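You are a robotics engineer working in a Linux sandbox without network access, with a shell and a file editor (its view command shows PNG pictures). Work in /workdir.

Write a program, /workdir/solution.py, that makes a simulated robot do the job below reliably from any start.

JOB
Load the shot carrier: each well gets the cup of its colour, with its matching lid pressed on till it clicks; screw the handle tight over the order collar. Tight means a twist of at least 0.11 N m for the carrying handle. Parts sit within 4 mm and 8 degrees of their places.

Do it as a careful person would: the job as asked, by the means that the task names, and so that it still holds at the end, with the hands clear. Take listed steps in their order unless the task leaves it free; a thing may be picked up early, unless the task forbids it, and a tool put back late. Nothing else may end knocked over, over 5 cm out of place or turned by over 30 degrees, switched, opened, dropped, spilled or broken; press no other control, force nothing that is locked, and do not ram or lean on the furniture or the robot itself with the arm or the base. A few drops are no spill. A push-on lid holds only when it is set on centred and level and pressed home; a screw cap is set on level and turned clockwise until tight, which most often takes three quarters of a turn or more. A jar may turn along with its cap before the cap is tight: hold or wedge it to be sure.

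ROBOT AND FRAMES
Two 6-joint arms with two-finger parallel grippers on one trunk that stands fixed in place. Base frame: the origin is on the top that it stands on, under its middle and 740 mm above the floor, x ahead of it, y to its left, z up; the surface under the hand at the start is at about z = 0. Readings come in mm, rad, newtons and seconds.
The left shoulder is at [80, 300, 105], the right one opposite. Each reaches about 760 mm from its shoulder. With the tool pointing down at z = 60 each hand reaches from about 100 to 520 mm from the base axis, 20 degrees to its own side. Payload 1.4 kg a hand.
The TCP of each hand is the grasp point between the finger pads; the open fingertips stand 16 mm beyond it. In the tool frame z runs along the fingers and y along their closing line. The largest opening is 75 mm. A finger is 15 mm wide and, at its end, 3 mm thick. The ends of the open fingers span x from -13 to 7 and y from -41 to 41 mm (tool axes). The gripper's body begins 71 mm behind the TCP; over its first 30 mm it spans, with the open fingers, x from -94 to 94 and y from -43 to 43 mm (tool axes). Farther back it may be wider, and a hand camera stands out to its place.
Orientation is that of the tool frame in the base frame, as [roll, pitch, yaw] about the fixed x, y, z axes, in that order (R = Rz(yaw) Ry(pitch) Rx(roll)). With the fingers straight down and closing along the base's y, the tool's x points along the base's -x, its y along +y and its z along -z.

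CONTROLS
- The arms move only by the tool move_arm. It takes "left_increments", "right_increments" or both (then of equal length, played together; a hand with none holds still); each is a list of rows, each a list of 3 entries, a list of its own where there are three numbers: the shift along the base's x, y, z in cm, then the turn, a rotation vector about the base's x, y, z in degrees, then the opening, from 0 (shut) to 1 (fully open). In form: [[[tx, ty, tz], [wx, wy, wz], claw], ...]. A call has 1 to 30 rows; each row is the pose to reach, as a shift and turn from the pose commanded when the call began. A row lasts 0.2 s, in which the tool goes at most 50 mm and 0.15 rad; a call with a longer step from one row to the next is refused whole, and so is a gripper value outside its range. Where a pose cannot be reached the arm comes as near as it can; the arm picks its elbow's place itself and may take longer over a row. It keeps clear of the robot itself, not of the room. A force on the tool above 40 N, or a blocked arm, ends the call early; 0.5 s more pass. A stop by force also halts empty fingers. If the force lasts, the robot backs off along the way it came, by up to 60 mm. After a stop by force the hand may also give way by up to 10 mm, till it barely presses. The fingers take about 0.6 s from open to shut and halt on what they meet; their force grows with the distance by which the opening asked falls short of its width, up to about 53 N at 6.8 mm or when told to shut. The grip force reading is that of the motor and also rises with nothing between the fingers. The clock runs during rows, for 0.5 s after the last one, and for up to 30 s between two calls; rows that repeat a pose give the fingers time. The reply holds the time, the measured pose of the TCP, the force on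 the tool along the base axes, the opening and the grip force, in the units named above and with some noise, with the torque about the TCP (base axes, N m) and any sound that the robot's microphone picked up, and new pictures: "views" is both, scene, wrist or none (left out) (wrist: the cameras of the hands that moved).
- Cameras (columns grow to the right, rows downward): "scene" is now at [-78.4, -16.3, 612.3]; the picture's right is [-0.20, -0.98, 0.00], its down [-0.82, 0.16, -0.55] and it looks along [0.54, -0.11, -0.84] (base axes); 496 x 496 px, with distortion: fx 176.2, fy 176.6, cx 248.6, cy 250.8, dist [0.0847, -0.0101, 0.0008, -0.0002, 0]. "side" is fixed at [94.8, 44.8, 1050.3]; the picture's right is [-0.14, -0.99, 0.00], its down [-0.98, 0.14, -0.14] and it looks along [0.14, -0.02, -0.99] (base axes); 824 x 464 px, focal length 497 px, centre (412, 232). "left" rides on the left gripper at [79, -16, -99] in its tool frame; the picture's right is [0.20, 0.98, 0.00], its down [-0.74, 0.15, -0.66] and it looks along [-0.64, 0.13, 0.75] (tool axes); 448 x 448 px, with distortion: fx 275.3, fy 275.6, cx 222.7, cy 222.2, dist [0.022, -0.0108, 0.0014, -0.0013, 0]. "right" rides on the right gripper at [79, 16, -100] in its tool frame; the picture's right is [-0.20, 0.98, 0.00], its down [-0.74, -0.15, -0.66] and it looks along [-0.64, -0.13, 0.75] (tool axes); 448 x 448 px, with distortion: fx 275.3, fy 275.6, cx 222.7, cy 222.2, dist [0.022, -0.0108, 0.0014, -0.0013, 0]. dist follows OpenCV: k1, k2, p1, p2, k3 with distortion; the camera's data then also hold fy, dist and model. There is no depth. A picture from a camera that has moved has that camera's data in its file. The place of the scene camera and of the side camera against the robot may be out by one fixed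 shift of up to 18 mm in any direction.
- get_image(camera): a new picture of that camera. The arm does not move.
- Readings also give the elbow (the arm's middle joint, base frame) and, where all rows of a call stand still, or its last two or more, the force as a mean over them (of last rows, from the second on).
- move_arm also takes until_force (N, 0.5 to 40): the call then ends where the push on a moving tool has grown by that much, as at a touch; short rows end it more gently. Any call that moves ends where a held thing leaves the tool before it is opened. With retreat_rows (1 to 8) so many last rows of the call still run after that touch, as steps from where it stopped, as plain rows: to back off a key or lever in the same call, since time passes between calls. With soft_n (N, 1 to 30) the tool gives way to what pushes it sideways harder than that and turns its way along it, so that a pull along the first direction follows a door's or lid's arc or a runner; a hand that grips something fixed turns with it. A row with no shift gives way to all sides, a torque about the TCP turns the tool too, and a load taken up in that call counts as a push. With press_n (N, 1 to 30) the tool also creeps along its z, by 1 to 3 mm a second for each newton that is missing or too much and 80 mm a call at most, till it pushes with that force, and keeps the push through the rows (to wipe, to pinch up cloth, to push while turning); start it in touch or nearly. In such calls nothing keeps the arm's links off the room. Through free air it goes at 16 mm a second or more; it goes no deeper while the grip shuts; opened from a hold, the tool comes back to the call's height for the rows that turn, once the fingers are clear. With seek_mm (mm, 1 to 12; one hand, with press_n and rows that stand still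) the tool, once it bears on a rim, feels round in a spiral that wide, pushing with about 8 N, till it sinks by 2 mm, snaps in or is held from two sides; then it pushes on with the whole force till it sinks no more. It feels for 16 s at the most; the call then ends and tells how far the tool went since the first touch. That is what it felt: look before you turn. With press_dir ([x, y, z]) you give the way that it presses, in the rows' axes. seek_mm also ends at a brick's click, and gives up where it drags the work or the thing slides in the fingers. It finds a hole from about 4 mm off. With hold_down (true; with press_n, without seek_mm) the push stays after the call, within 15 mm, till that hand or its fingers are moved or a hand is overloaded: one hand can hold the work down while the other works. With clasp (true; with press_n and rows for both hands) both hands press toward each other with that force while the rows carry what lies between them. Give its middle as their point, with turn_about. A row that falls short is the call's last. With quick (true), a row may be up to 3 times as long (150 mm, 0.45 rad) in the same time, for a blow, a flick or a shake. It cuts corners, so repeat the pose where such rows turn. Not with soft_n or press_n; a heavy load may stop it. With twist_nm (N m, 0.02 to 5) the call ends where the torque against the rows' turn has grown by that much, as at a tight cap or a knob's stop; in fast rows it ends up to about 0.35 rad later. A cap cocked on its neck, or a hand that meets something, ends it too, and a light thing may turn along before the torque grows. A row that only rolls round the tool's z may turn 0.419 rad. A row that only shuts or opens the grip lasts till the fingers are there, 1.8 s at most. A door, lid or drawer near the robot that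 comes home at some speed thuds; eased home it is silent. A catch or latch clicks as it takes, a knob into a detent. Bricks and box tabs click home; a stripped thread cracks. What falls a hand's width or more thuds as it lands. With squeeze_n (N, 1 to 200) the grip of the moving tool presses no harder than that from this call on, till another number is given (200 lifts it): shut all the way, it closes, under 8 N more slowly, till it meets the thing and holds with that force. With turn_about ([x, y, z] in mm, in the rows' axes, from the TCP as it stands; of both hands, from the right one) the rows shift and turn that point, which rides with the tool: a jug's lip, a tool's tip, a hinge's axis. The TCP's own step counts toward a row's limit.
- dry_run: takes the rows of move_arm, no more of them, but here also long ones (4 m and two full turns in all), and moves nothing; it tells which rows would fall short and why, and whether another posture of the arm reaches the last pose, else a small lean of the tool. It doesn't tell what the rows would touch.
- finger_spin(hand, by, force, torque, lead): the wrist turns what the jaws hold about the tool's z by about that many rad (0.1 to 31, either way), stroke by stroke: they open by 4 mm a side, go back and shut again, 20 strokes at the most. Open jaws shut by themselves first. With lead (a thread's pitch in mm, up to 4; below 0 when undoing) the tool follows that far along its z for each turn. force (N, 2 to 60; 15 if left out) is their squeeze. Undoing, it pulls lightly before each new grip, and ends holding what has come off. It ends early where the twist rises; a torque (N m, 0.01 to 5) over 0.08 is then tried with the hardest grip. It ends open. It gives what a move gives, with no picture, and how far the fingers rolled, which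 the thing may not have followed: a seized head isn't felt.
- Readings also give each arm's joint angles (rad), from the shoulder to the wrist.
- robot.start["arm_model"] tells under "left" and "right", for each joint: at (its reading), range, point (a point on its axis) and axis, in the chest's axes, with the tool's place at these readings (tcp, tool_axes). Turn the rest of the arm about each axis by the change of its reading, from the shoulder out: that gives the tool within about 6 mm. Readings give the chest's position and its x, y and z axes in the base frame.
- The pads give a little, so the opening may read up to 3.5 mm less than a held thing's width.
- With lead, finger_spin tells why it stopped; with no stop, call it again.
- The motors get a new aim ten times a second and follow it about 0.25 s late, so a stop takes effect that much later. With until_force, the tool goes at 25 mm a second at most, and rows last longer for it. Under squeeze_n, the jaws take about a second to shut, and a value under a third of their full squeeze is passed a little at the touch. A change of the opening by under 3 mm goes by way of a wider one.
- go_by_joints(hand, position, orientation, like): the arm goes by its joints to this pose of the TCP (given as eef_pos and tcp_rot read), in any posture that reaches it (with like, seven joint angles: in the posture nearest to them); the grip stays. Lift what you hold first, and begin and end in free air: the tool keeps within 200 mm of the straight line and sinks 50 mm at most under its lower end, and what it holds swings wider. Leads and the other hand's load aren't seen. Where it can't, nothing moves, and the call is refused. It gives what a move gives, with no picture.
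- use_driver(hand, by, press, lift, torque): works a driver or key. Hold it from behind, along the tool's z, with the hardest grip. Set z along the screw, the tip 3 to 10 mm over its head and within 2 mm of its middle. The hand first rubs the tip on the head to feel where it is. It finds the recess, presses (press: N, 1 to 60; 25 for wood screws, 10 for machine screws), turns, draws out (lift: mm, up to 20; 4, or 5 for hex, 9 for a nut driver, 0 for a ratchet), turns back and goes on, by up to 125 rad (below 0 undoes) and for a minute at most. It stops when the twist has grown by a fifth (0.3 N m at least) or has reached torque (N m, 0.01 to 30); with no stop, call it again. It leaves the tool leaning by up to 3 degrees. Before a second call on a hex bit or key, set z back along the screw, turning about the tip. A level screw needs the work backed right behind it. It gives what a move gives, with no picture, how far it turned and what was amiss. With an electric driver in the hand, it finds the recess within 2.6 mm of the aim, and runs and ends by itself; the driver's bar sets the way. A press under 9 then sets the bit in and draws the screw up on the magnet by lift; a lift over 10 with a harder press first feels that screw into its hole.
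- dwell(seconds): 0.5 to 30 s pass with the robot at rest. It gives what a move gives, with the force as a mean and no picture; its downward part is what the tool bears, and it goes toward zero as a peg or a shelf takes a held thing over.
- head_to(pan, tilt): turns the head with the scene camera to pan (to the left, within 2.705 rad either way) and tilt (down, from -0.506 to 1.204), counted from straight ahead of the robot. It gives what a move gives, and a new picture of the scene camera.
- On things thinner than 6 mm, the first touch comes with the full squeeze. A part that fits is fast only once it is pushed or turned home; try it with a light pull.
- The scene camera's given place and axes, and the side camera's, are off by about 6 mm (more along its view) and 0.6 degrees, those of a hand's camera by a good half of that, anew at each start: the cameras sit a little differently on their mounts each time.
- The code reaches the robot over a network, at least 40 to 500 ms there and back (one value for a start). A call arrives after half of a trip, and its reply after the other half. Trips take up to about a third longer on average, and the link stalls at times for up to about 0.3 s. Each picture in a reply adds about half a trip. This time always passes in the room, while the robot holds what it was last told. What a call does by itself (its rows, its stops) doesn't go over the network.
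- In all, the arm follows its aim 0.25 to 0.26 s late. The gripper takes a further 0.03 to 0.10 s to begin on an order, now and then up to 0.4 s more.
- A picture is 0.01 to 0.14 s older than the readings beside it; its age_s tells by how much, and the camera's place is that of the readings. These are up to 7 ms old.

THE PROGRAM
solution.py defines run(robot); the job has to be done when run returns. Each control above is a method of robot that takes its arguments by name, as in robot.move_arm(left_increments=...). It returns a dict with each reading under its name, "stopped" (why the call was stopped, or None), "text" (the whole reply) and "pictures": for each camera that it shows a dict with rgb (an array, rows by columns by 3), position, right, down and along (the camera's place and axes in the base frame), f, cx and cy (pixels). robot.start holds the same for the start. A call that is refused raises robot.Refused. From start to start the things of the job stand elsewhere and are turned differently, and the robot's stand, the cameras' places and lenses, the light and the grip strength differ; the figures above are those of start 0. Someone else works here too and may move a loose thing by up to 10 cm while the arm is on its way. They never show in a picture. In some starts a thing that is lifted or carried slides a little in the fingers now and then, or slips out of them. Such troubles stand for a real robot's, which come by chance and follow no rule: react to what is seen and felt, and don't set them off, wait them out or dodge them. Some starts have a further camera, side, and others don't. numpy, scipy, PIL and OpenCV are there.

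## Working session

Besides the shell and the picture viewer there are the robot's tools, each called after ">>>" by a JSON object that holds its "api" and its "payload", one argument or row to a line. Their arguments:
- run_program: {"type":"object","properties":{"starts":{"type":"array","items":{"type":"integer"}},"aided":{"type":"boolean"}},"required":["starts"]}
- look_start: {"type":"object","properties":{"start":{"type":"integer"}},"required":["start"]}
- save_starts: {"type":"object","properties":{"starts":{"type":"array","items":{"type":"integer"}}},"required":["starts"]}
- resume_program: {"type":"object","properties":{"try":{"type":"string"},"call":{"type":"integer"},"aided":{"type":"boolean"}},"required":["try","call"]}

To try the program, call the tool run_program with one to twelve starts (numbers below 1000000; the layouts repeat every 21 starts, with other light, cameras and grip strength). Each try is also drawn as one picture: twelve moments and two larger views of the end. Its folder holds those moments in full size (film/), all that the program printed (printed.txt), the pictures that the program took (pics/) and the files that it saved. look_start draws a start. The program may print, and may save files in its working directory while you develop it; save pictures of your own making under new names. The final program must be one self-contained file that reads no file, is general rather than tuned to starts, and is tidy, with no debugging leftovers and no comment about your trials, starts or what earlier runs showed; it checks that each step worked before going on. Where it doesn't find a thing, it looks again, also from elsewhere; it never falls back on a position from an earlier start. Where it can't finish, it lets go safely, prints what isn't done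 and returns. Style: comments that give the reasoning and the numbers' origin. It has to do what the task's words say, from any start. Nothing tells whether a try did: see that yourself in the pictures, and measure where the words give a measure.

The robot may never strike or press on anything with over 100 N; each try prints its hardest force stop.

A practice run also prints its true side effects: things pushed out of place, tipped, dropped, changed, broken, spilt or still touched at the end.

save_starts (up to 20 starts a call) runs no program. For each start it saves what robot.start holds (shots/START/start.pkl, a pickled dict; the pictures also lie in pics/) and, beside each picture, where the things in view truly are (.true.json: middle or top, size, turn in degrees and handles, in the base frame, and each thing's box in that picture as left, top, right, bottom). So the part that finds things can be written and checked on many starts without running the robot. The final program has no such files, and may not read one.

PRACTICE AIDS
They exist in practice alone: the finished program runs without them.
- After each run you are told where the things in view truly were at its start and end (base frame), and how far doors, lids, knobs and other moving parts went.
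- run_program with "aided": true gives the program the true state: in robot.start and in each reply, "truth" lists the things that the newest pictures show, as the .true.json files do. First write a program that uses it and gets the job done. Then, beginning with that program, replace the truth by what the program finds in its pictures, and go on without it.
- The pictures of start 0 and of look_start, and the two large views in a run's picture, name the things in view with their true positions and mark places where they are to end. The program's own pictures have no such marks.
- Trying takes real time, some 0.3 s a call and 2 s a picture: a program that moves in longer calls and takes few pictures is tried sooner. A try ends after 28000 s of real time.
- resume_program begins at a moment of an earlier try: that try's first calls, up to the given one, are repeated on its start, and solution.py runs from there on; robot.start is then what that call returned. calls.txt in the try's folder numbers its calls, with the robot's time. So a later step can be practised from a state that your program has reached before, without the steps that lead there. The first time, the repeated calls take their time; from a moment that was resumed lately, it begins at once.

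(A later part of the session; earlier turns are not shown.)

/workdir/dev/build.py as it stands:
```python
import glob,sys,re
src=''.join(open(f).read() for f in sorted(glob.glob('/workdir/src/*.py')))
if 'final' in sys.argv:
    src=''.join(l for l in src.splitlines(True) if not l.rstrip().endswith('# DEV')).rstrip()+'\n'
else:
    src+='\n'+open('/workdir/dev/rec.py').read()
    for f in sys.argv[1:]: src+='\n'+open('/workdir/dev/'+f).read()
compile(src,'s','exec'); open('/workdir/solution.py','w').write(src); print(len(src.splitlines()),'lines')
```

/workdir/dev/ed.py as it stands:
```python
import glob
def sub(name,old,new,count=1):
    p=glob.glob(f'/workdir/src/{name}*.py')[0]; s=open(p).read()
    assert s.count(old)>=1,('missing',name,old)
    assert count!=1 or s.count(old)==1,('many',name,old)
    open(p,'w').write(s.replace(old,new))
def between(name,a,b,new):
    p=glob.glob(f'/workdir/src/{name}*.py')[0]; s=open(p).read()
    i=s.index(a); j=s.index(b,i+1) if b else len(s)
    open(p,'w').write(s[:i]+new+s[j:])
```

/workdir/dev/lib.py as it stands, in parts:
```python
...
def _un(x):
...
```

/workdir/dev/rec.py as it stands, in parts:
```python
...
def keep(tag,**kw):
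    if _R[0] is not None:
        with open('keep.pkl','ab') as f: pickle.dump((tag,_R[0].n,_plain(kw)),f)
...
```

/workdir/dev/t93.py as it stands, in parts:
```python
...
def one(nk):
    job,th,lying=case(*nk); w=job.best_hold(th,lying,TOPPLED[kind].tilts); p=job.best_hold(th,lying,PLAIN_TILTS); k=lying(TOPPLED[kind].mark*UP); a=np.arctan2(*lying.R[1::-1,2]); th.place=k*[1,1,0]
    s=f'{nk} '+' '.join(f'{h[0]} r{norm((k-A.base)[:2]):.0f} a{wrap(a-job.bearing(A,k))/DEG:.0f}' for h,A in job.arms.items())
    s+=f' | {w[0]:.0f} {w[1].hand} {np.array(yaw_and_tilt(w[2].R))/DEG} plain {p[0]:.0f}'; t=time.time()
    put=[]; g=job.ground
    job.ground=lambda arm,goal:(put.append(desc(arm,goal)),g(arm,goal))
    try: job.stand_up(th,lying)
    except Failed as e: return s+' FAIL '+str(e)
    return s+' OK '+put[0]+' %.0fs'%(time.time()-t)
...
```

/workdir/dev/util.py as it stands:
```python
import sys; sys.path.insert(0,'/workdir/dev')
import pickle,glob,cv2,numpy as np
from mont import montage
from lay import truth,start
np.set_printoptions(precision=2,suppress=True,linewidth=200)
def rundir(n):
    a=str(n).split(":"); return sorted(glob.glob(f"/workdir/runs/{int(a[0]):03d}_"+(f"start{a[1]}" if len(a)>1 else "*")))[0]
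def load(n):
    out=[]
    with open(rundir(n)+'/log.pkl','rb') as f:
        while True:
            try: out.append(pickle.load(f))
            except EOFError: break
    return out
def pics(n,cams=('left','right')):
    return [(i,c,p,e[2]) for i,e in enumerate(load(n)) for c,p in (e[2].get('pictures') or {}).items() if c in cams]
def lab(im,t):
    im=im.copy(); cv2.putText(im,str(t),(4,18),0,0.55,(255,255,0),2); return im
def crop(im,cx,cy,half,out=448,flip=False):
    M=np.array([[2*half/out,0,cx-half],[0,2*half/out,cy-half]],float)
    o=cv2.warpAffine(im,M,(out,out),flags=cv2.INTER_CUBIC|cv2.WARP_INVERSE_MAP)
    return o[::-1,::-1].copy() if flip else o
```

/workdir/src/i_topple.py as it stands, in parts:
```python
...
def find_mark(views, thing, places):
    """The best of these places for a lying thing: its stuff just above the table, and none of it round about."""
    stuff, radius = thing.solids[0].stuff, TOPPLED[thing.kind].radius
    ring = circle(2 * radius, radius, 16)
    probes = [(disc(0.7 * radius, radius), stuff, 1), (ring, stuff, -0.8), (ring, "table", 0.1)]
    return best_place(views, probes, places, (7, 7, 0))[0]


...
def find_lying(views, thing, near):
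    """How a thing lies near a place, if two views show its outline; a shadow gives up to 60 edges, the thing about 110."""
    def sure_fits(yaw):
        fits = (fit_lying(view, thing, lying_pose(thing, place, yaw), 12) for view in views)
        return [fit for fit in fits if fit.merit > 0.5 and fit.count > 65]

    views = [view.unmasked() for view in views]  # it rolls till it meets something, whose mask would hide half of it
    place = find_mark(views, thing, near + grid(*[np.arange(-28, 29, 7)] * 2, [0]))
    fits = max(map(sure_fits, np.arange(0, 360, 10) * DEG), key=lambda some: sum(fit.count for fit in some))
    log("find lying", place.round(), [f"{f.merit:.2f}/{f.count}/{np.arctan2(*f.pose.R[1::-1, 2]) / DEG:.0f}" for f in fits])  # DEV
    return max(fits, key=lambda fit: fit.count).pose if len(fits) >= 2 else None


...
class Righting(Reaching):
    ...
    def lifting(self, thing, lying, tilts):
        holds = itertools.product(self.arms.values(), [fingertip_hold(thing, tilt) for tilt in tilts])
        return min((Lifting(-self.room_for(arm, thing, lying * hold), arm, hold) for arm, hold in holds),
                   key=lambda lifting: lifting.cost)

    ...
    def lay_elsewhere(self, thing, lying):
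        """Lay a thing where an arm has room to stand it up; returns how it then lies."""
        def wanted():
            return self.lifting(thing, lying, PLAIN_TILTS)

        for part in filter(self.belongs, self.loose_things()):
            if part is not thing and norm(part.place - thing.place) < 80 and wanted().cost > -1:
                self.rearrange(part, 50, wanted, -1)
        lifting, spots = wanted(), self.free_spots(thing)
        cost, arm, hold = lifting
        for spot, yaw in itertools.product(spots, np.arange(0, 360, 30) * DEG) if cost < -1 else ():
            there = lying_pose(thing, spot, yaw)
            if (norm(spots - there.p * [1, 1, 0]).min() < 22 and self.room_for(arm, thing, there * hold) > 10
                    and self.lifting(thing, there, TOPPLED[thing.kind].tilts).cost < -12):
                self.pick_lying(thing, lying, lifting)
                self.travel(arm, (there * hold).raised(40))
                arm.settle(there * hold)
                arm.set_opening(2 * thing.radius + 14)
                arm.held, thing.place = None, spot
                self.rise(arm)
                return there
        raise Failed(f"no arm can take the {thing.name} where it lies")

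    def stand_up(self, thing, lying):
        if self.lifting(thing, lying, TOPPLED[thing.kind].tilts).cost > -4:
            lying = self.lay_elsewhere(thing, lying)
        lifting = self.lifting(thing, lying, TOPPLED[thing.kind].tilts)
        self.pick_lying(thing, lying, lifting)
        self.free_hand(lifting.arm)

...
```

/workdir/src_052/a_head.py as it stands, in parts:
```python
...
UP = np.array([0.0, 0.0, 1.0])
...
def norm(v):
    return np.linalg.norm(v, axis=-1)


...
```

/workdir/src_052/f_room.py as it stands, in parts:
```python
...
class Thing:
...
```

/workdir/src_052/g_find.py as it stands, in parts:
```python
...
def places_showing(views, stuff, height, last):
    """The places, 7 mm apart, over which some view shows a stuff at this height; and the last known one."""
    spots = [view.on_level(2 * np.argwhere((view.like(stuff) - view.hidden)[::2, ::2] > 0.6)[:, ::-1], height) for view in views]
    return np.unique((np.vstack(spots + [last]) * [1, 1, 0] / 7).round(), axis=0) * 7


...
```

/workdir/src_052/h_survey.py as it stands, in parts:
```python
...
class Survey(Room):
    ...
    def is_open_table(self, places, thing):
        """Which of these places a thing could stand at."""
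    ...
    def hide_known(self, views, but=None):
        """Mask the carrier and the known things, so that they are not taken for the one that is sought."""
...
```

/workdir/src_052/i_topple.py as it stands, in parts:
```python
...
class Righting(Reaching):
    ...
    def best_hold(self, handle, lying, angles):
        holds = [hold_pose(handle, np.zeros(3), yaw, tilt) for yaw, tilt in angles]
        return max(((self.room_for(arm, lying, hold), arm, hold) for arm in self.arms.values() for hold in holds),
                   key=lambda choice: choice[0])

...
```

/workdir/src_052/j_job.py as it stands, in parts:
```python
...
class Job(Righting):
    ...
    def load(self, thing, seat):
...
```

```bash
cd /workdir; cat src/e_arm.py; sed -n 1,147p src/g_find.py
```

```text
# ---------------------------------------------------------------------------- an arm

WIDE = 75.0  # the largest opening
# Corners of a finger as (x, distance from its pad, z) in the tool frame, read off the hand pictures.
FINGER = np.array([[8, 0, 15], [8, 3.5, 15], [-6, 0, 16], [10, 0, -74], [10, 24, -66], [-85, 0, -66]])
FINGER_APEX = np.array([6.0, 1.6, 14.0])
# A shake of about twice the joints' dead band (4 to 7 mrad), mixed so that little of it reaches the tool.
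SHAKE = 0.014 * np.array([0.5, 0.6, -1, 1.5, 1, 1])
STIFFNESS = 1000.0 * np.array([80, 80, 80, 10, 10, 10])  # N mm for each rad that a joint is held from its aim
# How far an arm may be from its readings: six joint offsets, the lean and the shift of its base, its
# reach, and the turn of the camera on its mount.
ERROR_SD = np.r_[[3 * DEG] * 6, [1 * DEG] * 2, 20, 20, 5, 5, [0.35 * DEG] * 3]


class Arm:
    """Moves one arm in the working frame, correcting for what it has learned of its own errors."""

    def __init__(self, robot, hand):
        self.robot, self.hand = robot, hand
        self.error = np.zeros(len(ERROR_SD))
        self.clicks = 0
        self.take(robot.start)
        self.command = self.reading
        self.opening = WIDE
        self.parked = self.joints
        self.table = learn_table(robot.start["pictures"][hand])
        self.mount = self.reading.inverse() * View(robot.start["pictures"][hand], self.table).pose
        self.held = None  # the thing between the fingers
        self.grasp = self.grip = None  # its pose in the tool frame: when it was taken, and as last seen

    def take(self, reply):
        self.reply = reply
        self.reading = Pose(reply[self.hand + "_eef_pos"],
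                            Rotation.from_euler("xyz", reply[self.hand + "_tcp_rot"]).as_matrix())
        self.width = reply[self.hand + "_grip_width"]
        self.clicks += any(sound in str(reply.get("heard")) for sound in ("snap", "click"))
        self.joints = inverse(self.hand, self.reading)  # finer than the joint readings
        if self.joints is None:
            self.joints = np.delete(reply[self.hand + "_joint angles"], 2)

    # What the readings mean

    def pose_at(self, joints, error=None):
        """Where the tool truly is when the joints read so."""
        error = self.error if error is None else error
        pose = forward(self.hand, joints + error[:6])
        foot = arm_base(self.hand) * [1, 1, 0]
        reach = error[11] * heading(-SIDE[self.hand] * joints[0])
        return Pose(foot + error[8:11], rot_y(error[7]) @ rot_x(error[6])) * pose.shifted(reach - foot)

    def joints_for(self, pose):
        """The joint readings that put the tool at a pose; None beyond the arm's length."""
        foot = arm_base(self.hand) * [1, 1, 0]
        base = Pose(foot + self.error[8:11], rot_y(self.error[7]) @ rot_x(self.error[6]))
        local = base.inverse() * pose
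        reach = self.error[11] * unit(local(-WRIST_TO_TCP) * [1, 1, 0])
        joints = inverse(self.hand, local.shifted(foot - reach))
        return None if joints is None else joints - self.error[:6]

    @property
    def pose(self):
        return self.pose_at(self.joints)

    @property
    def base(self):
        return arm_base(self.hand) + self.error[8:11]

    # Moving

    def send(self, path, **options):
        """One move_arm call through a list of joint readings."""
        goals = [forward(self.hand, joints) for joints in path]
        rows = [[((g.p - self.command.p) / 10).tolist(), (rotvec(g.R @ self.command.R.T) / DEG).tolist(),
                 float(self.opening / WIDE)] for g in goals]
        self.take(self.robot.move_arm(**{self.hand + "_increments": rows}, **options))
        trouble = self.reply["stopped"] or next((why for key, why in self.reply.items() if "out of reach" in key), None)
        self.command = self.reading if trouble else goals[-1]
        if trouble:
            raise Failed(f"the {self.hand} arm did not get there: {trouble}")

    def follow(self, path, elbow_step=np.inf):
        """Go through any number of joint readings, with rows put in where a step is too long for one."""
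        rows = [self.aimed_joints()]
        for joints in path:
            step = forward(self.hand, rows[-1]).inverse() * forward(self.hand, joints)
            count = max(norm(step.p) / 40, norm(rotvec(step.R)) / 0.12, abs(joints[2] - rows[-1][2]) / elbow_step)
            rows += list(np.linspace(rows[-1], joints, int(count) + 2)[1:])
        for part in np.array_split(rows[1:], (len(rows) + 28) // 30):
            self.send(part)

    def creep(self, poses):
        """Go through poses near full stretch.  There 5 mm take 0.1 rad of the elbow, which in one row makes the hand bob."""
        self.follow(map(self.reach, poses), elbow_step=0.02)

    def reach(self, pose):
        joints = self.joints_for(pose)
        if joint_margin(joints) < 0:
            raise Failed(f"the {self.hand} arm does not reach {pose.p.round()}")
        return joints

    def aimed_joints(self):
        joints = inverse(self.hand, self.command)
        return self.joints if joints is None else joints

    def aim(self):
        """The pose that the motors are now heading for."""
        return self.pose_at(self.aimed_joints())

    def bearing_down(self, pose, force):
        """The aim that pushes the held thing straight down with a force, while its seat holds the tool at pose.

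        Merely aiming lower would also push outward with half that force, which tips a cup out of its well.
        """
        joints = self.reach(pose)
        levers = [(self.pose_at(joints + e)(self.grip.p) - self.pose_at(joints - e)(self.grip.p))[2] / 2e-3
                  for e in 1e-3 * np.eye(6)]
        return self.pose_at(joints - force * np.array(levers) / STIFFNESS)

    def glide(self, goal, step=12.0, shake=0.0, calm=0, **options):
        """Go straight to goal, `step` mm a row, shaking on the way and then less and less for `calm` rows."""
        start = self.aim()
        count = int(max(norm(goal.p - start.p) / step, norm(rotvec(goal.R @ start.R.T)) / 0.06)) + 1
        count = min(count, 30 - calm)
        path = [self.reach(start.toward(goal, (k + 1) / count)) for k in range(count)]
        sizes = [shake] * count + list(np.linspace(shake or 1, 0, calm))
        path += path[-1:] * calm
        self.send([q + SHAKE * size * (-1) ** k for k, (q, size) in enumerate(zip(path, sizes))], **options)

    def settle(self, goal):
        """Come to rest at goal, in free air, to about half a millimetre."""
        self.glide(goal, calm=12)
        log("   settle", self.hand, (self.reading.p - self.command.p).round(1), (1000 * (self.joints - self.aimed_joints())).round())  # DEV
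        # Free of friction, what is left between command and reading is sag, and a little chance.
        self.command = self.command.toward(self.reading, 0.6 if norm(self.reading.p - self.command.p) < 2 else 1)

    def stay(self, rows=1, **options):
        row = [[0, 0, 0], [0, 0, 0], float(self.opening / WIDE)]
        self.take(self.robot.move_arm(**{self.hand + "_increments": [row] * rows}, **options))
        return self.reply

    def set_opening(self, opening, **options):
        self.opening = min(opening, WIDE)
        self.stay(3, **options)

    def is_holding(self):
        """The pads give up to 3.5 mm, and a cup is 3 mm narrower below its rim."""
        return self.held is not None and -8 < self.width - 2 * self.held.radius < 3

    # Seeing

    def look(self, rows=1):
        """A picture by the hand's camera, placed in the working frame, with the gripper masked."""
        view = View(self.stay(rows, views="wrist")["pictures"][self.hand], self.table)
        view.joints = self.joints
        view.pose = self.mount
        for side in (-1, 1):
            view.hide((FINGER + [0, self.width / 2, 0]) * [1, side, 1])
        view.hide([[x, y, z] for x in (-90, 0) for y in (-110, 0, 110) for z in (-64, -90)])
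        view.pose = self.pose * self.mount
        return view

    def locate_camera(self, views):
        """Find the camera's place on the gripper from where the open fingertips show in its pictures."""
        # The dark fingers stay while the background changes, so each pixel's second brightest value shows them alone.
        red = np.sort([view.rgb[..., 0] for view in views], axis=0)[-2]
        view = copy.copy(views[0])
        view.pose = self.mount
        tips = np.array([(FINGER_APEX + [0, WIDE / 2, 0]) * [1, side, 1] for side in (-1, 1)])
        seen = []
        for left, top in view.project(tips).astype(int) - 35:  # 35 pixels are about 17 mm there
            patch = cv2.resize(red[top:top + 85, left:left + 70], None, fx=4, fy=4, interpolation=cv2.INTER_CUBIC)
            dark = patch < (np.percentile(patch[-20:], 5) + np.median(patch[:160])) / 2
            labels = cv2.connectedComponents(dark.astype(np.uint8))[1]
            rows, columns = np.nonzero(labels == np.bincount(np.r_[0, labels[-1][dark[-1]]]).argmax())
            apex = rows < rows.min() + 10
            seen.append([left + (columns[apex].mean() - 1.5) / 4, top + (rows[apex].mean() - 1.5) / 4])
        across = [np.eye(3) - np.outer(ray, ray) for ray in view.rays(seen)]
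        place = np.linalg.solve(sum(across), across[0] @ tips[0] + across[1] @ tips[1])
        self.tip_miss = norm(across[0] @ (tips[0] - place))  # DEV
        if norm(place - self.mount.p) < 25 and norm(across[0] @ (tips[0] - place)) < 1:  # both rays meet their tips
            self.mount = Pose(place, self.mount.R)

    def calibrate(self, sightings):
        """Fit the arm's errors to (joint readings, a landmark's pose, its pose as seen from the camera)."""
        def misses(x):
            error = x * ERROR_SD
            mount = Pose(R=rot(error[12:] - self.error[12:])) * self.mount
            rows = []
            for joints, landmark, seen in sightings:
                placed = self.pose_at(joints, error) * mount * seen
                rows.append(np.r_[(placed.p - landmark.p) / 0.6, rotvec(placed.R @ landmark.R.T) / (0.25 * DEG)])
            return np.array(rows)

        x = self.error / ERROR_SD
        for tolerance in (np.inf, 6, 3, 3):
            now = misses(x)
            weights = np.repeat(1 / (1 + (norm(now) / tolerance) ** 2 / 6), 6)
            slopes = np.array([(misses(x + 1e-3 * e) - now).ravel() / 1e-3 for e in np.eye(len(x))])
            x = x - np.linalg.solve(slopes * weights @ slopes.T + np.eye(len(x)), slopes * weights @ now.ravel() + x)
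        self.left_over = norm(misses(x))  # DEV
        self.mount = Pose(R=rot((x * ERROR_SD - self.error)[12:])) * self.mount
        self.error = x * ERROR_SD


# ---------------------------------------------------------------------------- finding things

SEEN, SURE = 0.5, 0.78  # scores of a part's probes; a clear sight of it gives about 1


def grid(*axes):
    return np.stack(np.meshgrid(*axes, indexing="ij"), -1).reshape(-1, len(axes)).astype(float)


def disc(radius, z):
    return np.vstack([circle(0.35 * radius, z, 4), circle(0.7 * radius, z, 8), circle(radius, z, 14)])


def agreement(views, probes, places):
    """How well a thing at each place (x, y, yaw) explains the pictures.

    A probe is (points of the thing, a stuff, a weight): the weight counts as far as they show that stuff.
    """
    scores = []
    for some in np.array_split(places, len(places) // 4000 + 1):
        score = np.zeros(len(some))
        for points, stuff, weight in probes:
            flat = (some[:, :1] + 1j * some[:, 1:2]) + np.exp(1j * some[:, 2:]) * (points[:, 0] + 1j * points[:, 1])
            spots = np.stack([flat.real, flat.imag, np.broadcast_to(points[:, 2], flat.shape)], -1)
            shown, seen = 0, 0
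            for view in views:
                pixels = view.project(spots)
                visible = 1 - sample(view.hidden, pixels)
                shown = shown + (sample(view.like(stuff), pixels) * visible).mean(1)
                seen = seen + visible.mean(1)
            # The last term discounts what only one of many views shows.
            score += weight * shown / (np.maximum(seen, 0.35) + 0.1 * min(len(views), 4))
        scores.append(score)
    return np.concatenate(scores)


def best_place(views, probes, places, steps):
    """The best of these places, refined from the steps between them down to an eighth; and its score."""
    for _ in range(4):
        leaders = places[np.argsort(-agreement(views, probes, places))[:6]]
        steps = np.array(steps) / 2
        places = (leaders[:, None] + grid(*[[-s, 0, s] if s else [0] for s in steps])).reshape(-1, 3)
    scores = agreement(views, probes, places)
    return places[scores.argmax()], scores.max()


def find_leaflet(views, near=None):
    """The leaning sheet: paper along its edges, bare table before it, no paper beside it.  Near a known pose, more finely."""
    def sheet(ups, sides):
        up, side = grid(ups, sides).T
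        return np.c_[up * np.cos(LEAFLET_SLOPE), side, up * np.sin(LEAFLET_SLOPE)]

    across, upward = np.linspace(-195, 195, 14), np.linspace(15, 270, 7)
    places = grid(np.arange(150, 800, 20), np.arange(-500, 501, 20), np.arange(-110, 111, 5) * DEG)
    stages = [(18, (20, 20, 5 * DEG)), (6, (16, 16, 3 * DEG))]
    if near:
        places, stages = np.r_[near.p[:2], rotvec(near.R)[2]][None], [stages[1], (3, (8, 8, 2 * DEG))]
    for band, steps in stages:
        inside, outside = LEAFLET_HALF - band, LEAFLET_HALF + band
        probes = [(sheet([band], across), "paper", 1), (sheet([band], across), "table", -0.5),
                  (grid([-1.5 * band], across, [0]), "table", 1), (sheet([100, 200], across), "table", -1),
                  (sheet(upward, [-inside, inside]), "paper", 1), (sheet(upward, [-outside, outside]), "paper", -1)]
        place, score = best_place(views, probes, places, steps)
        places = place[None]
    return Pose([*place[:2], 0], rot_z(place[2])), score


def well_probes(middle, colour, top=None):
    """An empty well is a ring of its colour; a filled one shows a disc of it, at the height `top`."""
    if top:
        return [(disc(21, top) + middle * [1, 1, 0], colour, 1 / 3)]
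    return [(circle(24, WELL_TOP - 7, 12) + middle * [1, 1, 0], colour, 1 / 3),
            (circle(6, WELL_TOP - 7, 4) + middle * [1, 1, 0], colour, -1 / 3)]


def find_carrier(view, wells, near=None, tops=()):
    """The black disc with three coloured rings: its pose, its wells (found if none are given) and a score of about 1."""
    middle, span = ([400, 0, 0], 450) if near is None else (near * [1, 1, 0], 130)
    places = middle + grid(np.arange(-span, span, 8), np.arange(-span, span, 8), [0])
    plate = [(disc(72, DECK), "table", -1), (disc(72, DECK), "black", 1), (circle(98, DECK / 2, 16), "black", -1)]
    plate += [(disc(66, WELL_TOP), colour, 1) for colour in COLOURS]
    places = places[np.argsort(-agreement([view], plate, places))[:40]]
    places = (places[:, None] + grid([-2, 2], [-2, 2], np.arange(0, 360, 6) * DEG)).reshape(-1, 3)
    if not wells:
        middles = [WELL_CIRCLE * heading(angle * DEG) + DECK * UP for angle in (0, 120, 240)]
        rings = [{colour: agreement([view], well_probes(m, colour), places) for colour in COLOURS} for m in middles]
        order = max(itertools.permutations(COLOURS, 3), key=lambda o: sum(r[c] for r, c in zip(rings, o)).max())
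        wells = dict(zip(order, middles))
    probes = [probe for colour, m in wells.items() for probe in well_probes(m, colour, dict(tops).get(colour))]
    place, score = best_place([view], probes, places, (4, 4, 6 * DEG))
    return Pose([*place[:2], 0], rot_z(place[2])), wells, score


def part_probes(thing):
    """The top of a part shows its stuff, and what lies round it does not."""
    stuff, z, inner, outer = {"cup": (thing.colour, DRINK_LEVEL, 19, 28), "lid": (thing.colour, LID_HEIGHT - 4, 25, 34),
                              "collar": ("white", COLLAR_HEIGHT - 2, 11, 21), "stand": ("white", 4, 24, 32),
                              "handle": ("black", HANDLE_HEIGHT - 8, 14, 27)}[thing.kind]
    return [(disc(inner, z), stuff, 1), (circle(outer, z, 16), stuff, -0.8), (circle(outer + 8, z, 12), "table", 0.2)]


def any_shows(views, thing, place):
    """Whether a view has the thing's outline at about this place; a shadow or a printed picture has under 0.4 of it."""
    fits = (fit_outline(view, thing.solids, Pose(place), (8, 8, 2), 0) for view in views)
    return any(fit.share > 0.5 and fit.count > 48 for fit in fits)


def places_showing(views, stuff, height, last):
    """The places, 7 mm apart, over which some view shows a stuff at this height; and the last known one."""
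    spots = [view.on_level(2 * np.argwhere((view.like(stuff) - view.hidden)[::2, ::2] > 0.6)[:, ::-1], height) for view in views]
    return np.unique((np.vstack(spots + [last]) * [1, 1, 0] / 7).round(), axis=0) * 7


def find_part(views, thing, allowed):
    """The best place for a part among those that show its stuff and pass the test `allowed`; and its score.

    Of doubtful places that score about alike, one that has the part's outline goes first.
    """
    probes = part_probes(thing)
    top, stuff, _ = probes[0]
    places = places_showing(views, stuff, top[0, 2], thing.place)
    places = places[allowed(places)]
    if not len(places):
        return thing.place, 0.0
    places, choices = places[np.argsort(-agreement(views, probes, places))], []
    while len(places) and len(choices) < 15:
        place, score = best_place(views, probes, places[:6], (7, 7, 0))
        choices.append((place, score))
        if score < 0.6 * choices[0][1]:
            break
        if score > SURE or any_shows(views, thing, place):
            return place, score
        places = places[norm(places - place) > 35]
    return choices[0]


def hide_solids(view, solids, pose):
    for s in solids:
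        view.hide(pose(np.vstack([circle(s.radius + 1, z, 16) for z in (s.bottom, s.top)]) + [s.x, s.y, 0]))


def hide_arm(view, arm):
    for *centre, radius in arm_balls(arm, arm.joints, arm.width):
        if (centre - view.pose.p) @ view.pose.R[:, 2] > 2 * radius:
            view.hide(centre + circle(0.85 * radius + 4, 0, 10) @ view.pose.R.T)
```

```bash
cd /workdir/dev && cat > e1.py <<'EOF'
from ed import *
sub('i_t','''    def stand_up(self, thing, lying):
        if self''','''    def stand_up(self, thing, lying):
        # The map holds upright things only, so there it is sunk into the table till it is as high as it lies.
        thing.place = np.r_[lying(TOPPLED[thing.kind].mark * UP)[:2], 2 * thing.radius - thing.height]
        self.things[thing.name] = thing
        if self''')
sub('i_t','arm.held, thing.place = None, spot\n','arm.held, thing.place[:2] = None, spot[:2]\n')
sub('i_t','norm(part.place - thing.place) < 80','norm((part.place - thing.place)[:2]) < 80')
EOF
python3 e1.py; python3 build.py; cat lib.py | head -40; cat mock.py
python3 - <<'EOF'
s=open('/workdir/dev/t93.py').read()
s=s.replace("job.best_hold(th,lying,TOPPLED[kind].tilts)","job.lifting(th,lying,TOPPLED[kind].tilts)").replace("job.best_hold(th,lying,PLAIN_TILTS)","job.lifting(th,lying,PLAIN_TILTS)")
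open('/workdir/dev/t93.py','w').write(s)
EOF
nproc
```

```text
2122 lines
import glob
_src=''.join(open(f).read() for f in sorted(glob.glob('/workdir/src/*.py')))
exec(compile(_src,'src','exec'))
import sys; sys.path.insert(0,'/workdir/dev')
from util import load,pics,lab,crop,montage,truth,start,rundir
import pickle
def overlay(view,solids,pose,half=None,out=400,text='',edges=True):
    pts,px,n,st=outline(view,solids,pose)
    if len(px)==0: return lab(np.zeros((out,out,3),np.uint8),text)
    c=(px.max(0)+px.min(0))/2; half=half or max(20,(px.max(0)-px.min(0)).max()/2+10)
    im=crop(view.rgb.clip(0,255).astype(np.uint8),c[0],c[1],half,out)
    e,f=find_edges(view,px,n,st,2)
    for P,col in (((e[f],(255,0,255)),) if edges else ())+((px,(0,255,255)),):
        for x,y in (P-c+half)*out/(2*half): cv2.circle(im,(int(round(x)),int(round(y))),1,col,-1)
    return lab(im[::-1,::-1].copy(),text)
def kindof(name):
    w=name.split()
    return (w[2],w[0]) if len(w)==3 else (w[-1],None)
class Fake:
    def __init__(s,start): s.start=start
    def get_image(s,camera): return s.r
def fakeview(arm,reply):
    arm.robot.r=reply; return arm.look()
def showmask(v):
    im=v.rgb.clip(0,255).astype(np.uint8); cs,_=cv2.findContours((v.hidden>0.5).astype(np.uint8),cv2.RETR_LIST,cv2.CHAIN_APPROX_NONE); cv2.drawContours(im,cs,-1,(0,255,255),1); return im[::-1,::-1].copy()
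exec(open('/workdir/dev/rec.py').read())
def _un(x):
    if isinstance(x,tuple):
        if x[0]=='Pose': return Pose(x[1],x[2])
        if x[0]=='Solid': return Solid(*x[1])
        if x[0]=='View':
            v=View.__new__(View); vars(v).update({k:_un(w) for k,w in x[1].items()}); v.rgb=cv2.imdecode(v.rgb,1).astype(np.float32)/np.float32(0.6); v.hidden=np.unpackbits(v.hidden).reshape(v.rgb.shape[:2]).astype(np.float32); v.maps={}; return v
        if x[0]=='Obj':
            c=globals()[x[1]]; o=c.__new__(c); vars(o).update(_un(x[2])); return o
    if isinstance(x,dict): return {k:_un(v) for k,v in x.items()}
    if isinstance(x,list): return [_un(v) for v in x]
    return x
def kept(run,tags=None,lo=0,hi=1e9):
    out=[]
    with open(rundir(run)+'/keep.pkl','rb') as f:
from lib import *
import time
class Mock:
    Refused=ValueError
    def __init__(s,n):
        s.start=start(n); s.r=dict(s.start); s.rows=0
    def move_arm(s,**kw):
        s.r=dict(s.r); s.r['stopped']=None
        for h in SIDE:
            if h+'_increments' in kw:
                rows=kw[h+'_increments']; assert 1<=len(rows)<=30; s.rows+=len(rows)
                pp,pR=np.zeros(3),np.eye(3)
                for p,w,c in rows:
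                    R=rot(np.array(w)*DEG); assert norm(np.array(p)-pp)<5 and norm(rotvec(R@pR.T))<0.15,(p,pp,norm(rotvec(R@pR.T))); pp,pR=np.array(p),R
                s.r[h+'_eef_pos']=np.array(s.r[h+'_eef_pos'])+10*pp; s.r[h+'_tcp_rot']=Rotation.from_matrix(pR@Rotation.from_euler('xyz',s.r[h+'_tcp_rot']).as_matrix()).as_euler('xyz'); s.r[h+'_grip_width']=75*c
        return s.r
    def get_image(s,camera): return s.r
def world(n,cls=None,things=True):
    job=(cls or Survey)(Mock(n)); T=truth(n); l=T['leaflet']; ly=np.radians(l['yaw']+90)
    job.leaflet=Pose(np.r_[l['centre'][:2],0]-96.5*heading(ly),rot_z(ly)); c=T['shot carrier']; job.carrier=Pose(np.r_[c['centre'][:2],0],rot_z(np.radians(c['yaw']+90)))
    job.wells={c:WELL_CIRCLE*heading(a*DEG)+DECK*UP for c,a in (('yellow',0),('red',120),('green',240))}
    for a in job.arms.values(): job.rise(a)
    for a in job.arms.values(): job.park(a)
    if things:
        for k,t in T.items():
            if k not in('leaflet','shot carrier'):
                th=Thing(*kindof(k),np.r_[t['centre'][:2],0]); job.things[th.name]=th
    return job
def desc(a,P=None):
    P=P or a.pose; y,t=yaw_and_tilt(P.R); d=P.p-arm_base(a.hand); b=np.arctan2(d[1],d[0])
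    return f'b{b/DEG:.0f} r{norm(d[:2]):.0f} z{P.p[2]:.0f} y{wrap(y-b)/DEG:.0f} t{t/DEG:.0f}'
2
```

```bash
cd /workdir/dev && time timeout 570 python3 t93.py 3 cup > /workdir/out/t93cup.txt; grep -c OK /workdir/out/t93cup.txt; grep FAIL /workdir/out/t93cup.txt; grep OK /workdir/out/t93cup.txt | head -8
```

```text
62
(4, 0) l r276 a48 r r547 a-39 | 0 left [-0. 55.] plain -36 FAIL no free way for the right arm to [294. 151.  81.]
(0, 0) l r296 a41 r r496 a-55 | 0 left [-0. 55.] plain -30 OK b-39 r277 z56 y89 t-55 1s
(1, 0) l r640 a-38 r r421 a-103 | 0 left [-0. 55.] plain -15 OK b20 r284 z56 y99 t-55 1s
(2, 0) l r442 a-109 r r246 a133 | -22 left [180. -55.] plain -41 OK b-62 r442 z56 y-99 t-55 1s
(3, 0) l r216 a26 r r497 a-81 | 0 left [-0. 55.] plain -21 OK b-25 r200 z56 y98 t-55 1s
(5, 0) l r163 a27 r r566 a-67 | -8 left [-0. 55.] plain -24 OK b-20 r184 z55 y41 t55 1s
(7, 0) l r350 a161 r r302 a28 | -33 left [180. -55.] plain -33 OK b-67 r454 z56 y-119 t-55 1s
(6, 0) l r179 a153 r r463 a20 | 0 right [-0. 55.] plain -6 OK b-52 r234 z56 y-89 t-55 1s
(8, 0) l r282 a-117 r r527 a153 | -38 left [180. -55.] plain -39 OK b-25 r268 z56 y89 t-55 1s
real	0m32.918s
user	1m2.790s
sys	0m0.838s
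```

```bash
cd /workdir/dev && time timeout 570 python3 t93.py 8 handle > /workdir/out/t93h.txt; grep -c OK /workdir/out/t93h.txt; grep FAIL /workdir/out/t93h.txt
```

```text
156
(0, 0) l r608 a63 r r342 a-9 | 0 left [-0. 80.] plain 0 FAIL no arm can take the handle where it lies
(8, 0) l r496 a1 r r121 a-145 | 0 left [-0. 80.] plain 0 FAIL no arm can take the handle where it lies
(16, 0) l r415 a71 r r403 a-24 | 0 left [-0. 60.] plain 0 FAIL no arm can take the handle where it lies
(6, 2) l r463 a-23 r r435 a-107 | -17 right [180. -55.] plain -17 FAIL no free way for the right arm to [363.  85. 126.]
(1, 3) l r413 a103 r r371 a3 | 0 right [-0. 75.] plain -1 FAIL no arm can take the handle where it lies
(6, 3) l r476 a-40 r r464 a-120 | -35 right [180. -55.] plain -31 FAIL no free way for the right arm to [393.  85. 126.]
(14, 4) l r625 a-54 r r304 a-125 | 0 left [-0. 80.] plain 0 FAIL no arm can take the handle where it lies
(11, 4) l r530 a122 r r472 a49 | -10 left [180. -50.] plain -17 FAIL no free way for the left arm to [422. -55. 127.]
(6, 5) l r503 a-17 r r473 a-93 | -9 right [180. -65.] plain -22 FAIL no free way for the right arm to [393.  54. 125.]
(12, 5) l r421 a36 r r415 a-55 | -1 right [-0. 80.] plain -1 FAIL no arm can take the handle where it lies
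(15, 5) l r776 a31 r r567 a-20 | 0 left [-0. 80.] plain 0 FAIL no arm can take the handle where it lies
(6, 6) l r464 a-62 r r398 a-150 | 0 left [-0. 80.] plain 0 FAIL no arm can take the handle where it lies
real	1m31.915s
user	2m57.672s
sys	0m0.849s
```

```bash
cd /workdir/dev && cat > t95.py <<'EOF'
from lib import *
import multiprocessing as mp, os, time, lib
lib.true_rel=lambda n:None
def recs(f):
    with open(f,'rb') as fh:
        while True:
            try: yield pickle.load(fh)
            except Exception: return
R=[]
if 'h' in sys.argv[1]: R+=[r for r in pickle.load(open('/workdir/out/cache_hseek.pkl','rb'))]
if 'c' in sys.argv[1]:
    for run in ('055_start3026','055_start3028','055_start3029','055_start3034'):
        R+=[(run,*r) for r in recs(f'/workdir/runs/{run}/keep.pkl') if r[0]=='find lying'][:2]
    R+=[('054_start3031',*r) for r in recs(f'/workdir/runs/054_start3031/keep.pkl') if r[0]=='seek' and r[1] in(204,229)]
    for run in ('029_start85','054_start3029','054_start3026'):
        R+=[(run,*r) for r in recs(f'/workdir/runs/{run}/keep.pkl') if r[0]=='seek' and 'cup' in r[2]['name']][:3]
def one(i):
    run,tag,n,kw=R[i]
    if not kw['views']: return None
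    k=lib._un(kw); job=k['job']; job.__class__=Job; name=k.get('name','handle')
    h=job.things.get(name) or (Thing('handle',None,[0,0,0]) if name=='handle' else Thing('cup',name.split()[0],[0,0,0]))
    views=k['views']; t=time.time(); s=f"{run[:3]}:{run[9:]} {tag[:4]} {n} {h.name} {len(views)} "
    if len(views)>6: return None
    r=TOPPLED[h.kind].radius
    views=job.hide_known(views,h); places=places_showing(views,h.solids[0].stuff,r,h.place)
    near=find_mark(views,h,np.vstack([places[job.is_open_table(places,h)],h.place]))
    L=[]; lib.log=lambda *a:L.append(a)
    l=find_lying(views,h,near)
    return s+f"{'LYING' if l else 'no'} {near[:2].round()} {L[-1][1][:2]} {' '.join(L[-1][2])} {time.time()-t:.0f}s"
if __name__=='__main__':
    print(len(R))
    with mp.Pool(2) as P:
        for r in P.imap(one,range(len(R))):
            if r: print(r,flush=True)
EOF
time timeout 570 python3 t95.py c
```

```text
19
055:3026 find 241 red cup 3 LYING [ -15. -130.] [ -15. -135.] 0.75/155/-88 0.82/76/-88 15s
055:3026 find 382 yellow cup 3 no [304. -64.] [303. -64.] 0.63/76/-81 17s
055:3028 find 284 green cup 3 LYING [126. 235.] [121. 226.] 0.63/77/60 0.85/100/62 0.80/76/63 15s
055:3028 find 368 green cup 3 LYING [127. 236.] [125. 228.] 0.83/100/61 0.80/77/63 16s
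055:3029 find 180 green cup 3 LYING [337.  95.] [338.  94.] 0.79/118/-58 0.82/125/-57 0.81/109/-57 16s
055:3029 find 259 green cup 3 LYING [338.  94.] [339.  94.] 0.76/123/-59 0.85/129/-57 0.81/108/-57 16s
054:3031 seek 204 red cup 3 LYING [466. 226.] [466. 226.] 0.86/99/95 0.67/116/95 0.74/163/95 16s
054:3031 seek 229 red cup 3 LYING [468. 222.] [468. 222.] 0.81/97/95 0.62/79/93 0.67/137/96 16s
029:85 seek 57 green cup 3 no [636.  41.] [636.  41.] 0.70/66/-26 15s
029:85 seek 64 red cup 3 no [ 545. -202.] [ 545. -202.] 0.60/76/-24 16s
029:85 seek 72 yellow cup 3 LYING [818.  22.] [818.  22.] 0.65/67/82 0.62/75/55 15s
054:3029 seek 62 green cup 3 no [210. 271.] [210. 271.]  18s
054:3029 seek 113 green cup 3 no [249. 235.] [249. 235.] 0.50/77/-5 17s
054:3029 seek 163 red cup 3 LYING [307. 150.] [307. 150.] 0.52/77/-56 0.52/76/-67 17s
054:3026 seek 62 red cup 3 LYING [343. 195.] [343. 195.] 0.62/90/28 0.53/82/16 17s
054:3026 seek 107 green cup 3 no [ 297. -126.] [ 297. -126.] 0.59/71/111 17s
054:3026 seek 130 green cup 3 no [ 276. -111.] [ 276. -111.] 0.60/84/0 17s
real	2m24.842s
user	4m33.352s
sys	0m0.458s
```

```bash
cd /workdir/dev && time timeout 575 python3 t95.py h
```

```text
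172
027:106 seek 58 handle 3 no [ 464. -278.] [ 464. -278.]  13s
027:106 seek 231 handle 3 no [  96. -177.] [  72. -211.]  17s
027:109 seek 264 handle 3 no [297. -32.] [297. -32.]  19s
027:109 seek 317 handle 3 no [335. -16.] [330.  -1.] 0.54/95/112 16s
027:109 seek 344 handle 3 no [ 136. -739.] [ 136. -739.]  18s
027:109 seek 352 handle 3 no [ 353. -746.] [ 345. -747.]  17s
027:109 seek 358 handle 3 no [ 274. -802.] [ 271. -802.]  13s
027:109 seek 375 handle 3 no [335. -16.] [332.  -8.] 0.59/104/112 16s
027:109 seek 401 handle 3 no [ 178. -753.] [ 178. -753.]  17s
027:109 seek 409 handle 3 no [  57. -455.] [  42. -490.]  17s
027:109 seek 417 handle 3 no [ 596. -746.] [ 596. -746.]  17s
027:109 seek 434 handle 3 no [335. -17.] [331.  -6.] 0.55/96/112 15s
027:109 seek 460 handle 3 no [ 177. -754.] [ 179. -753.]  16s
027:109 seek 468 handle 3 no [  57. -451.] [  40. -485.]  16s
027:109 seek 500 handle 3 no [ 135. -741.] [ 134. -742.]  16s
027:109 seek 508 handle 3 no [ 507. -737.] [ 493. -737.]  16s
027:109 seek 514 handle 3 no [ 231. -802.] [ 235. -802.]  12s
027:109 seek 540 handle 3 no [ 180. -753.] [ 178. -753.]  16s
027:109 seek 548 handle 3 no [ 140. -738.] [ 139. -739.]  16s
027:109 seek 556 handle 3 no [333. -29.] [329.   2.] 0.51/90/112 7s
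027:111 seek 73 handle 3 no [548. -95.] [548. -94.] 0.53/72/127 15s
027:113 seek 70 handle 3 no [ -13. -194.] [ -13. -193.] 0.54/93/-138 16s
027:114 seek 59 handle 3 no [430.  17.] [430.  17.]  16s
027:115 seek 57 handle 1 no [ 129. -703.] [ 129. -703.]  5s
027:115 seek 227 handle 3 no [ 162. -707.] [ 161. -708.]  16s
027:115 seek 236 handle 3 no [ 184. -707.] [ 184. -707.]  17s
027:115 seek 262 handle 3 no [ 191. -702.] [ 191. -702.]  8s
027:115 seek 269 handle 3 no [763. 210.] [779. 227.] 0.50/93/56 11s
028:120 seek 67 handle 3 no [  535. -1048.] [  535. -1048.]  7s
028:122 seek 67 handle 3 no [ 513. -637.] [ 524. -637.]  12s
028:123 seek 61 handle 3 no [584.  -2.] [581.  -2.]  13s
028:124 seek 60 handle 3 no [ 422. -579.] [ 422. -579.]  9s
028:125 seek 60 handle 3 no [ 671. -175.] [ 670. -173.]  9s
028:127 seek 67 handle 3 LYING [ 489. -285.] [ 483. -290.] 0.51/74/92 0.52/75/92 12s
029:127 seek 67 handle 3 LYING [  28. -143.] [  19. -174.] 0.56/115/176 0.57/117/177 18s
029:148 seek 56 handle 3 LYING [   0. -124.] [  -7. -156.] 0.51/107/175 0.51/104/176 18s
029:169 seek 71 handle 3 no [  11. -129.] [  24. -102.]  18s
029:43 seek 64 handle 3 LYING [  11. -121.] [   4. -156.] 0.53/106/177 0.55/109/177 18s
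029:64 seek 81 handle 3 LYING [  21. -132.] [  13. -166.] 0.53/92/167 0.54/94/167 18s
033:132 seek 75 handle 3 no [ 629. -232.] [ 629. -232.]  13s
033:134 seek 63 handle 3 no [ -15. -187.] [ -14. -187.] 0.55/95/-140 18s
033:135 seek 60 handle 3 no [ 461. -136.] [ 458. -103.]  18s
033:136 seek 60 handle 3 no [757. 228.] [757. 228.] 0.55/94/44 15s
033:141 seek 67 handle 3 no [ 644. -607.] [ 654. -608.] 0.56/79/165 13s
033:190 seek 80 handle 3 no [ 128. -391.] [ 100. -367.]  20s
033:190 seek 259 handle 3 no [ 458. -284.] [ 459. -285.]  14s
033:190 seek 280 handle 3 no [ 455. -291.] [ 455. -291.]  14s
033:190 seek 393 handle 3 LYING [ 465. -289.] [ 465. -289.] 0.55/94/169 0.55/93/169 19s
033:190 seek 416 handle 3 LYING [ 180. -219.] [ 180. -220.] 0.73/127/-30 0.72/124/-30 0.68/122/-31 18s
033:190 seek 431 handle 3 LYING [ 181. -218.] [ 181. -218.] 0.69/121/-34 0.72/126/-34 0.70/127/-35 19s
033:190 seek 446 handle 3 LYING [ 179. -216.] [ 179. -216.] 0.70/123/-30 0.69/120/-30 0.68/122/-35 18s
033:190 seek 461 handle 3 LYING [ 180. -217.] [ 180. -217.] 0.70/121/-34 0.71/126/-30 0.69/123/-35 18s
033:190 seek 477 handle 4 LYING [ 179. -217.] [ 179. -217.] 0.61/93/-30 0.71/124/-31 0.69/122/-30 0.74/132/-34 22s
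033:190 seek 493 handle 4 LYING [ 180. -217.] [ 180. -217.] 0.74/113/-30 0.71/124/-30 0.70/122/-30 0.69/123/-35 24s
034:143 seek 67 handle 3 no [ 514. -645.] [ 505. -644.]  13s
034:146 seek 61 handle 3 no [ 691. -183.] [ 693. -186.]  9s
034:149 seek 69 handle 3 no [ 674. -630.] [ 698. -632.] 0.52/101/-119 13s
034:153 seek 71 handle 3 no [ 200. -582.] [ 201. -581.]  8s
034:155 seek 67 handle 2 no [  -8. -272.] [  -6. -273.]  8s
034:155 seek 260 handle 4 no [ 182. -264.] [ 198. -267.]  11s
034:157 seek 60 handle 3 no [772. 244.] [772. 244.] 0.52/87/59 13s
034:190 seek 82 handle 3 no [ 459. -301.] [ 461. -302.]  18s
034:190 seek 105 handle 3 no [ 468. -294.] [ 468. -294.]  13s
034:211 seek 69 handle 2 no [   0. -257.] [   0. -257.]  8s
034:232 seek 55 handle 2 no [199. 340.] [200. 337.] 0.54/82/-18 12s
044:1007 seek 186 handle 3 no [ 647. -172.] [ 672. -206.] 0.55/98/-51 9s
045:1007 seek 74 handle 3 no [ 691. -316.] [ 710. -329.]  8s
045:2035 seek 61 handle 3 no [ 375. -588.] [ 343. -590.]  9s
045:2055 seek 80 handle 3 no [ 519. -497.] [ 519. -497.]  14s
045:2110 seek 68 handle 3 no [754. 226.] [767. 246.]  13s
045:2127 seek 73 handle 3 no [ 601. -232.] [ 601. -232.]  13s
046:2014 seek 61 handle 3 no [ 370. -592.] [ 335. -593.]  8s
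046:2015 seek 76 handle 3 no [ 701. -276.] [ 722. -301.]  8s
049:3010 find 83 handle 3 LYING [144. -90.] [144. -90.] 0.58/118/-95 0.79/153/-95 19s
049:3010 find 118 handle 3 LYING [150. -91.] [150. -91.] 0.66/131/-95 0.72/142/-95 0.71/128/-95 19s
049:3010 find 153 handle 3 LYING [150. -89.] [150. -89.] 0.65/130/-96 0.68/135/-95 18s
049:3021 find 95 handle 3 LYING [ 270. -240.] [ 270. -240.] 0.65/120/-172 0.69/137/-172 0.70/139/-172 19s
049:3021 find 130 handle 3 LYING [ 270. -240.] [ 270. -240.] 0.57/134/-172 0.71/142/-172 0.74/149/-171 19s
real	9m35.018s
user	0m0.533s
sys	0m0.347s
```

```bash
cd /workdir/dev && cat > e1.py <<'EOF'
from ed import *
sub('i_t','fit.merit > 0.5 and fit.count > 65','fit.merit > 0.6 and fit.count > 70')
sub('i_t','"""How a thing lies near a place, if two views show its outline; a shadow gives up to 60 edges, the thing about 110."""','"""How a thing lies near a place, if two views show its outline: it gives about 0.7 of that, other things 0.55."""')
EOF
python3 e1.py; python3 build.py x14.py
```

```text
2141 lines
```

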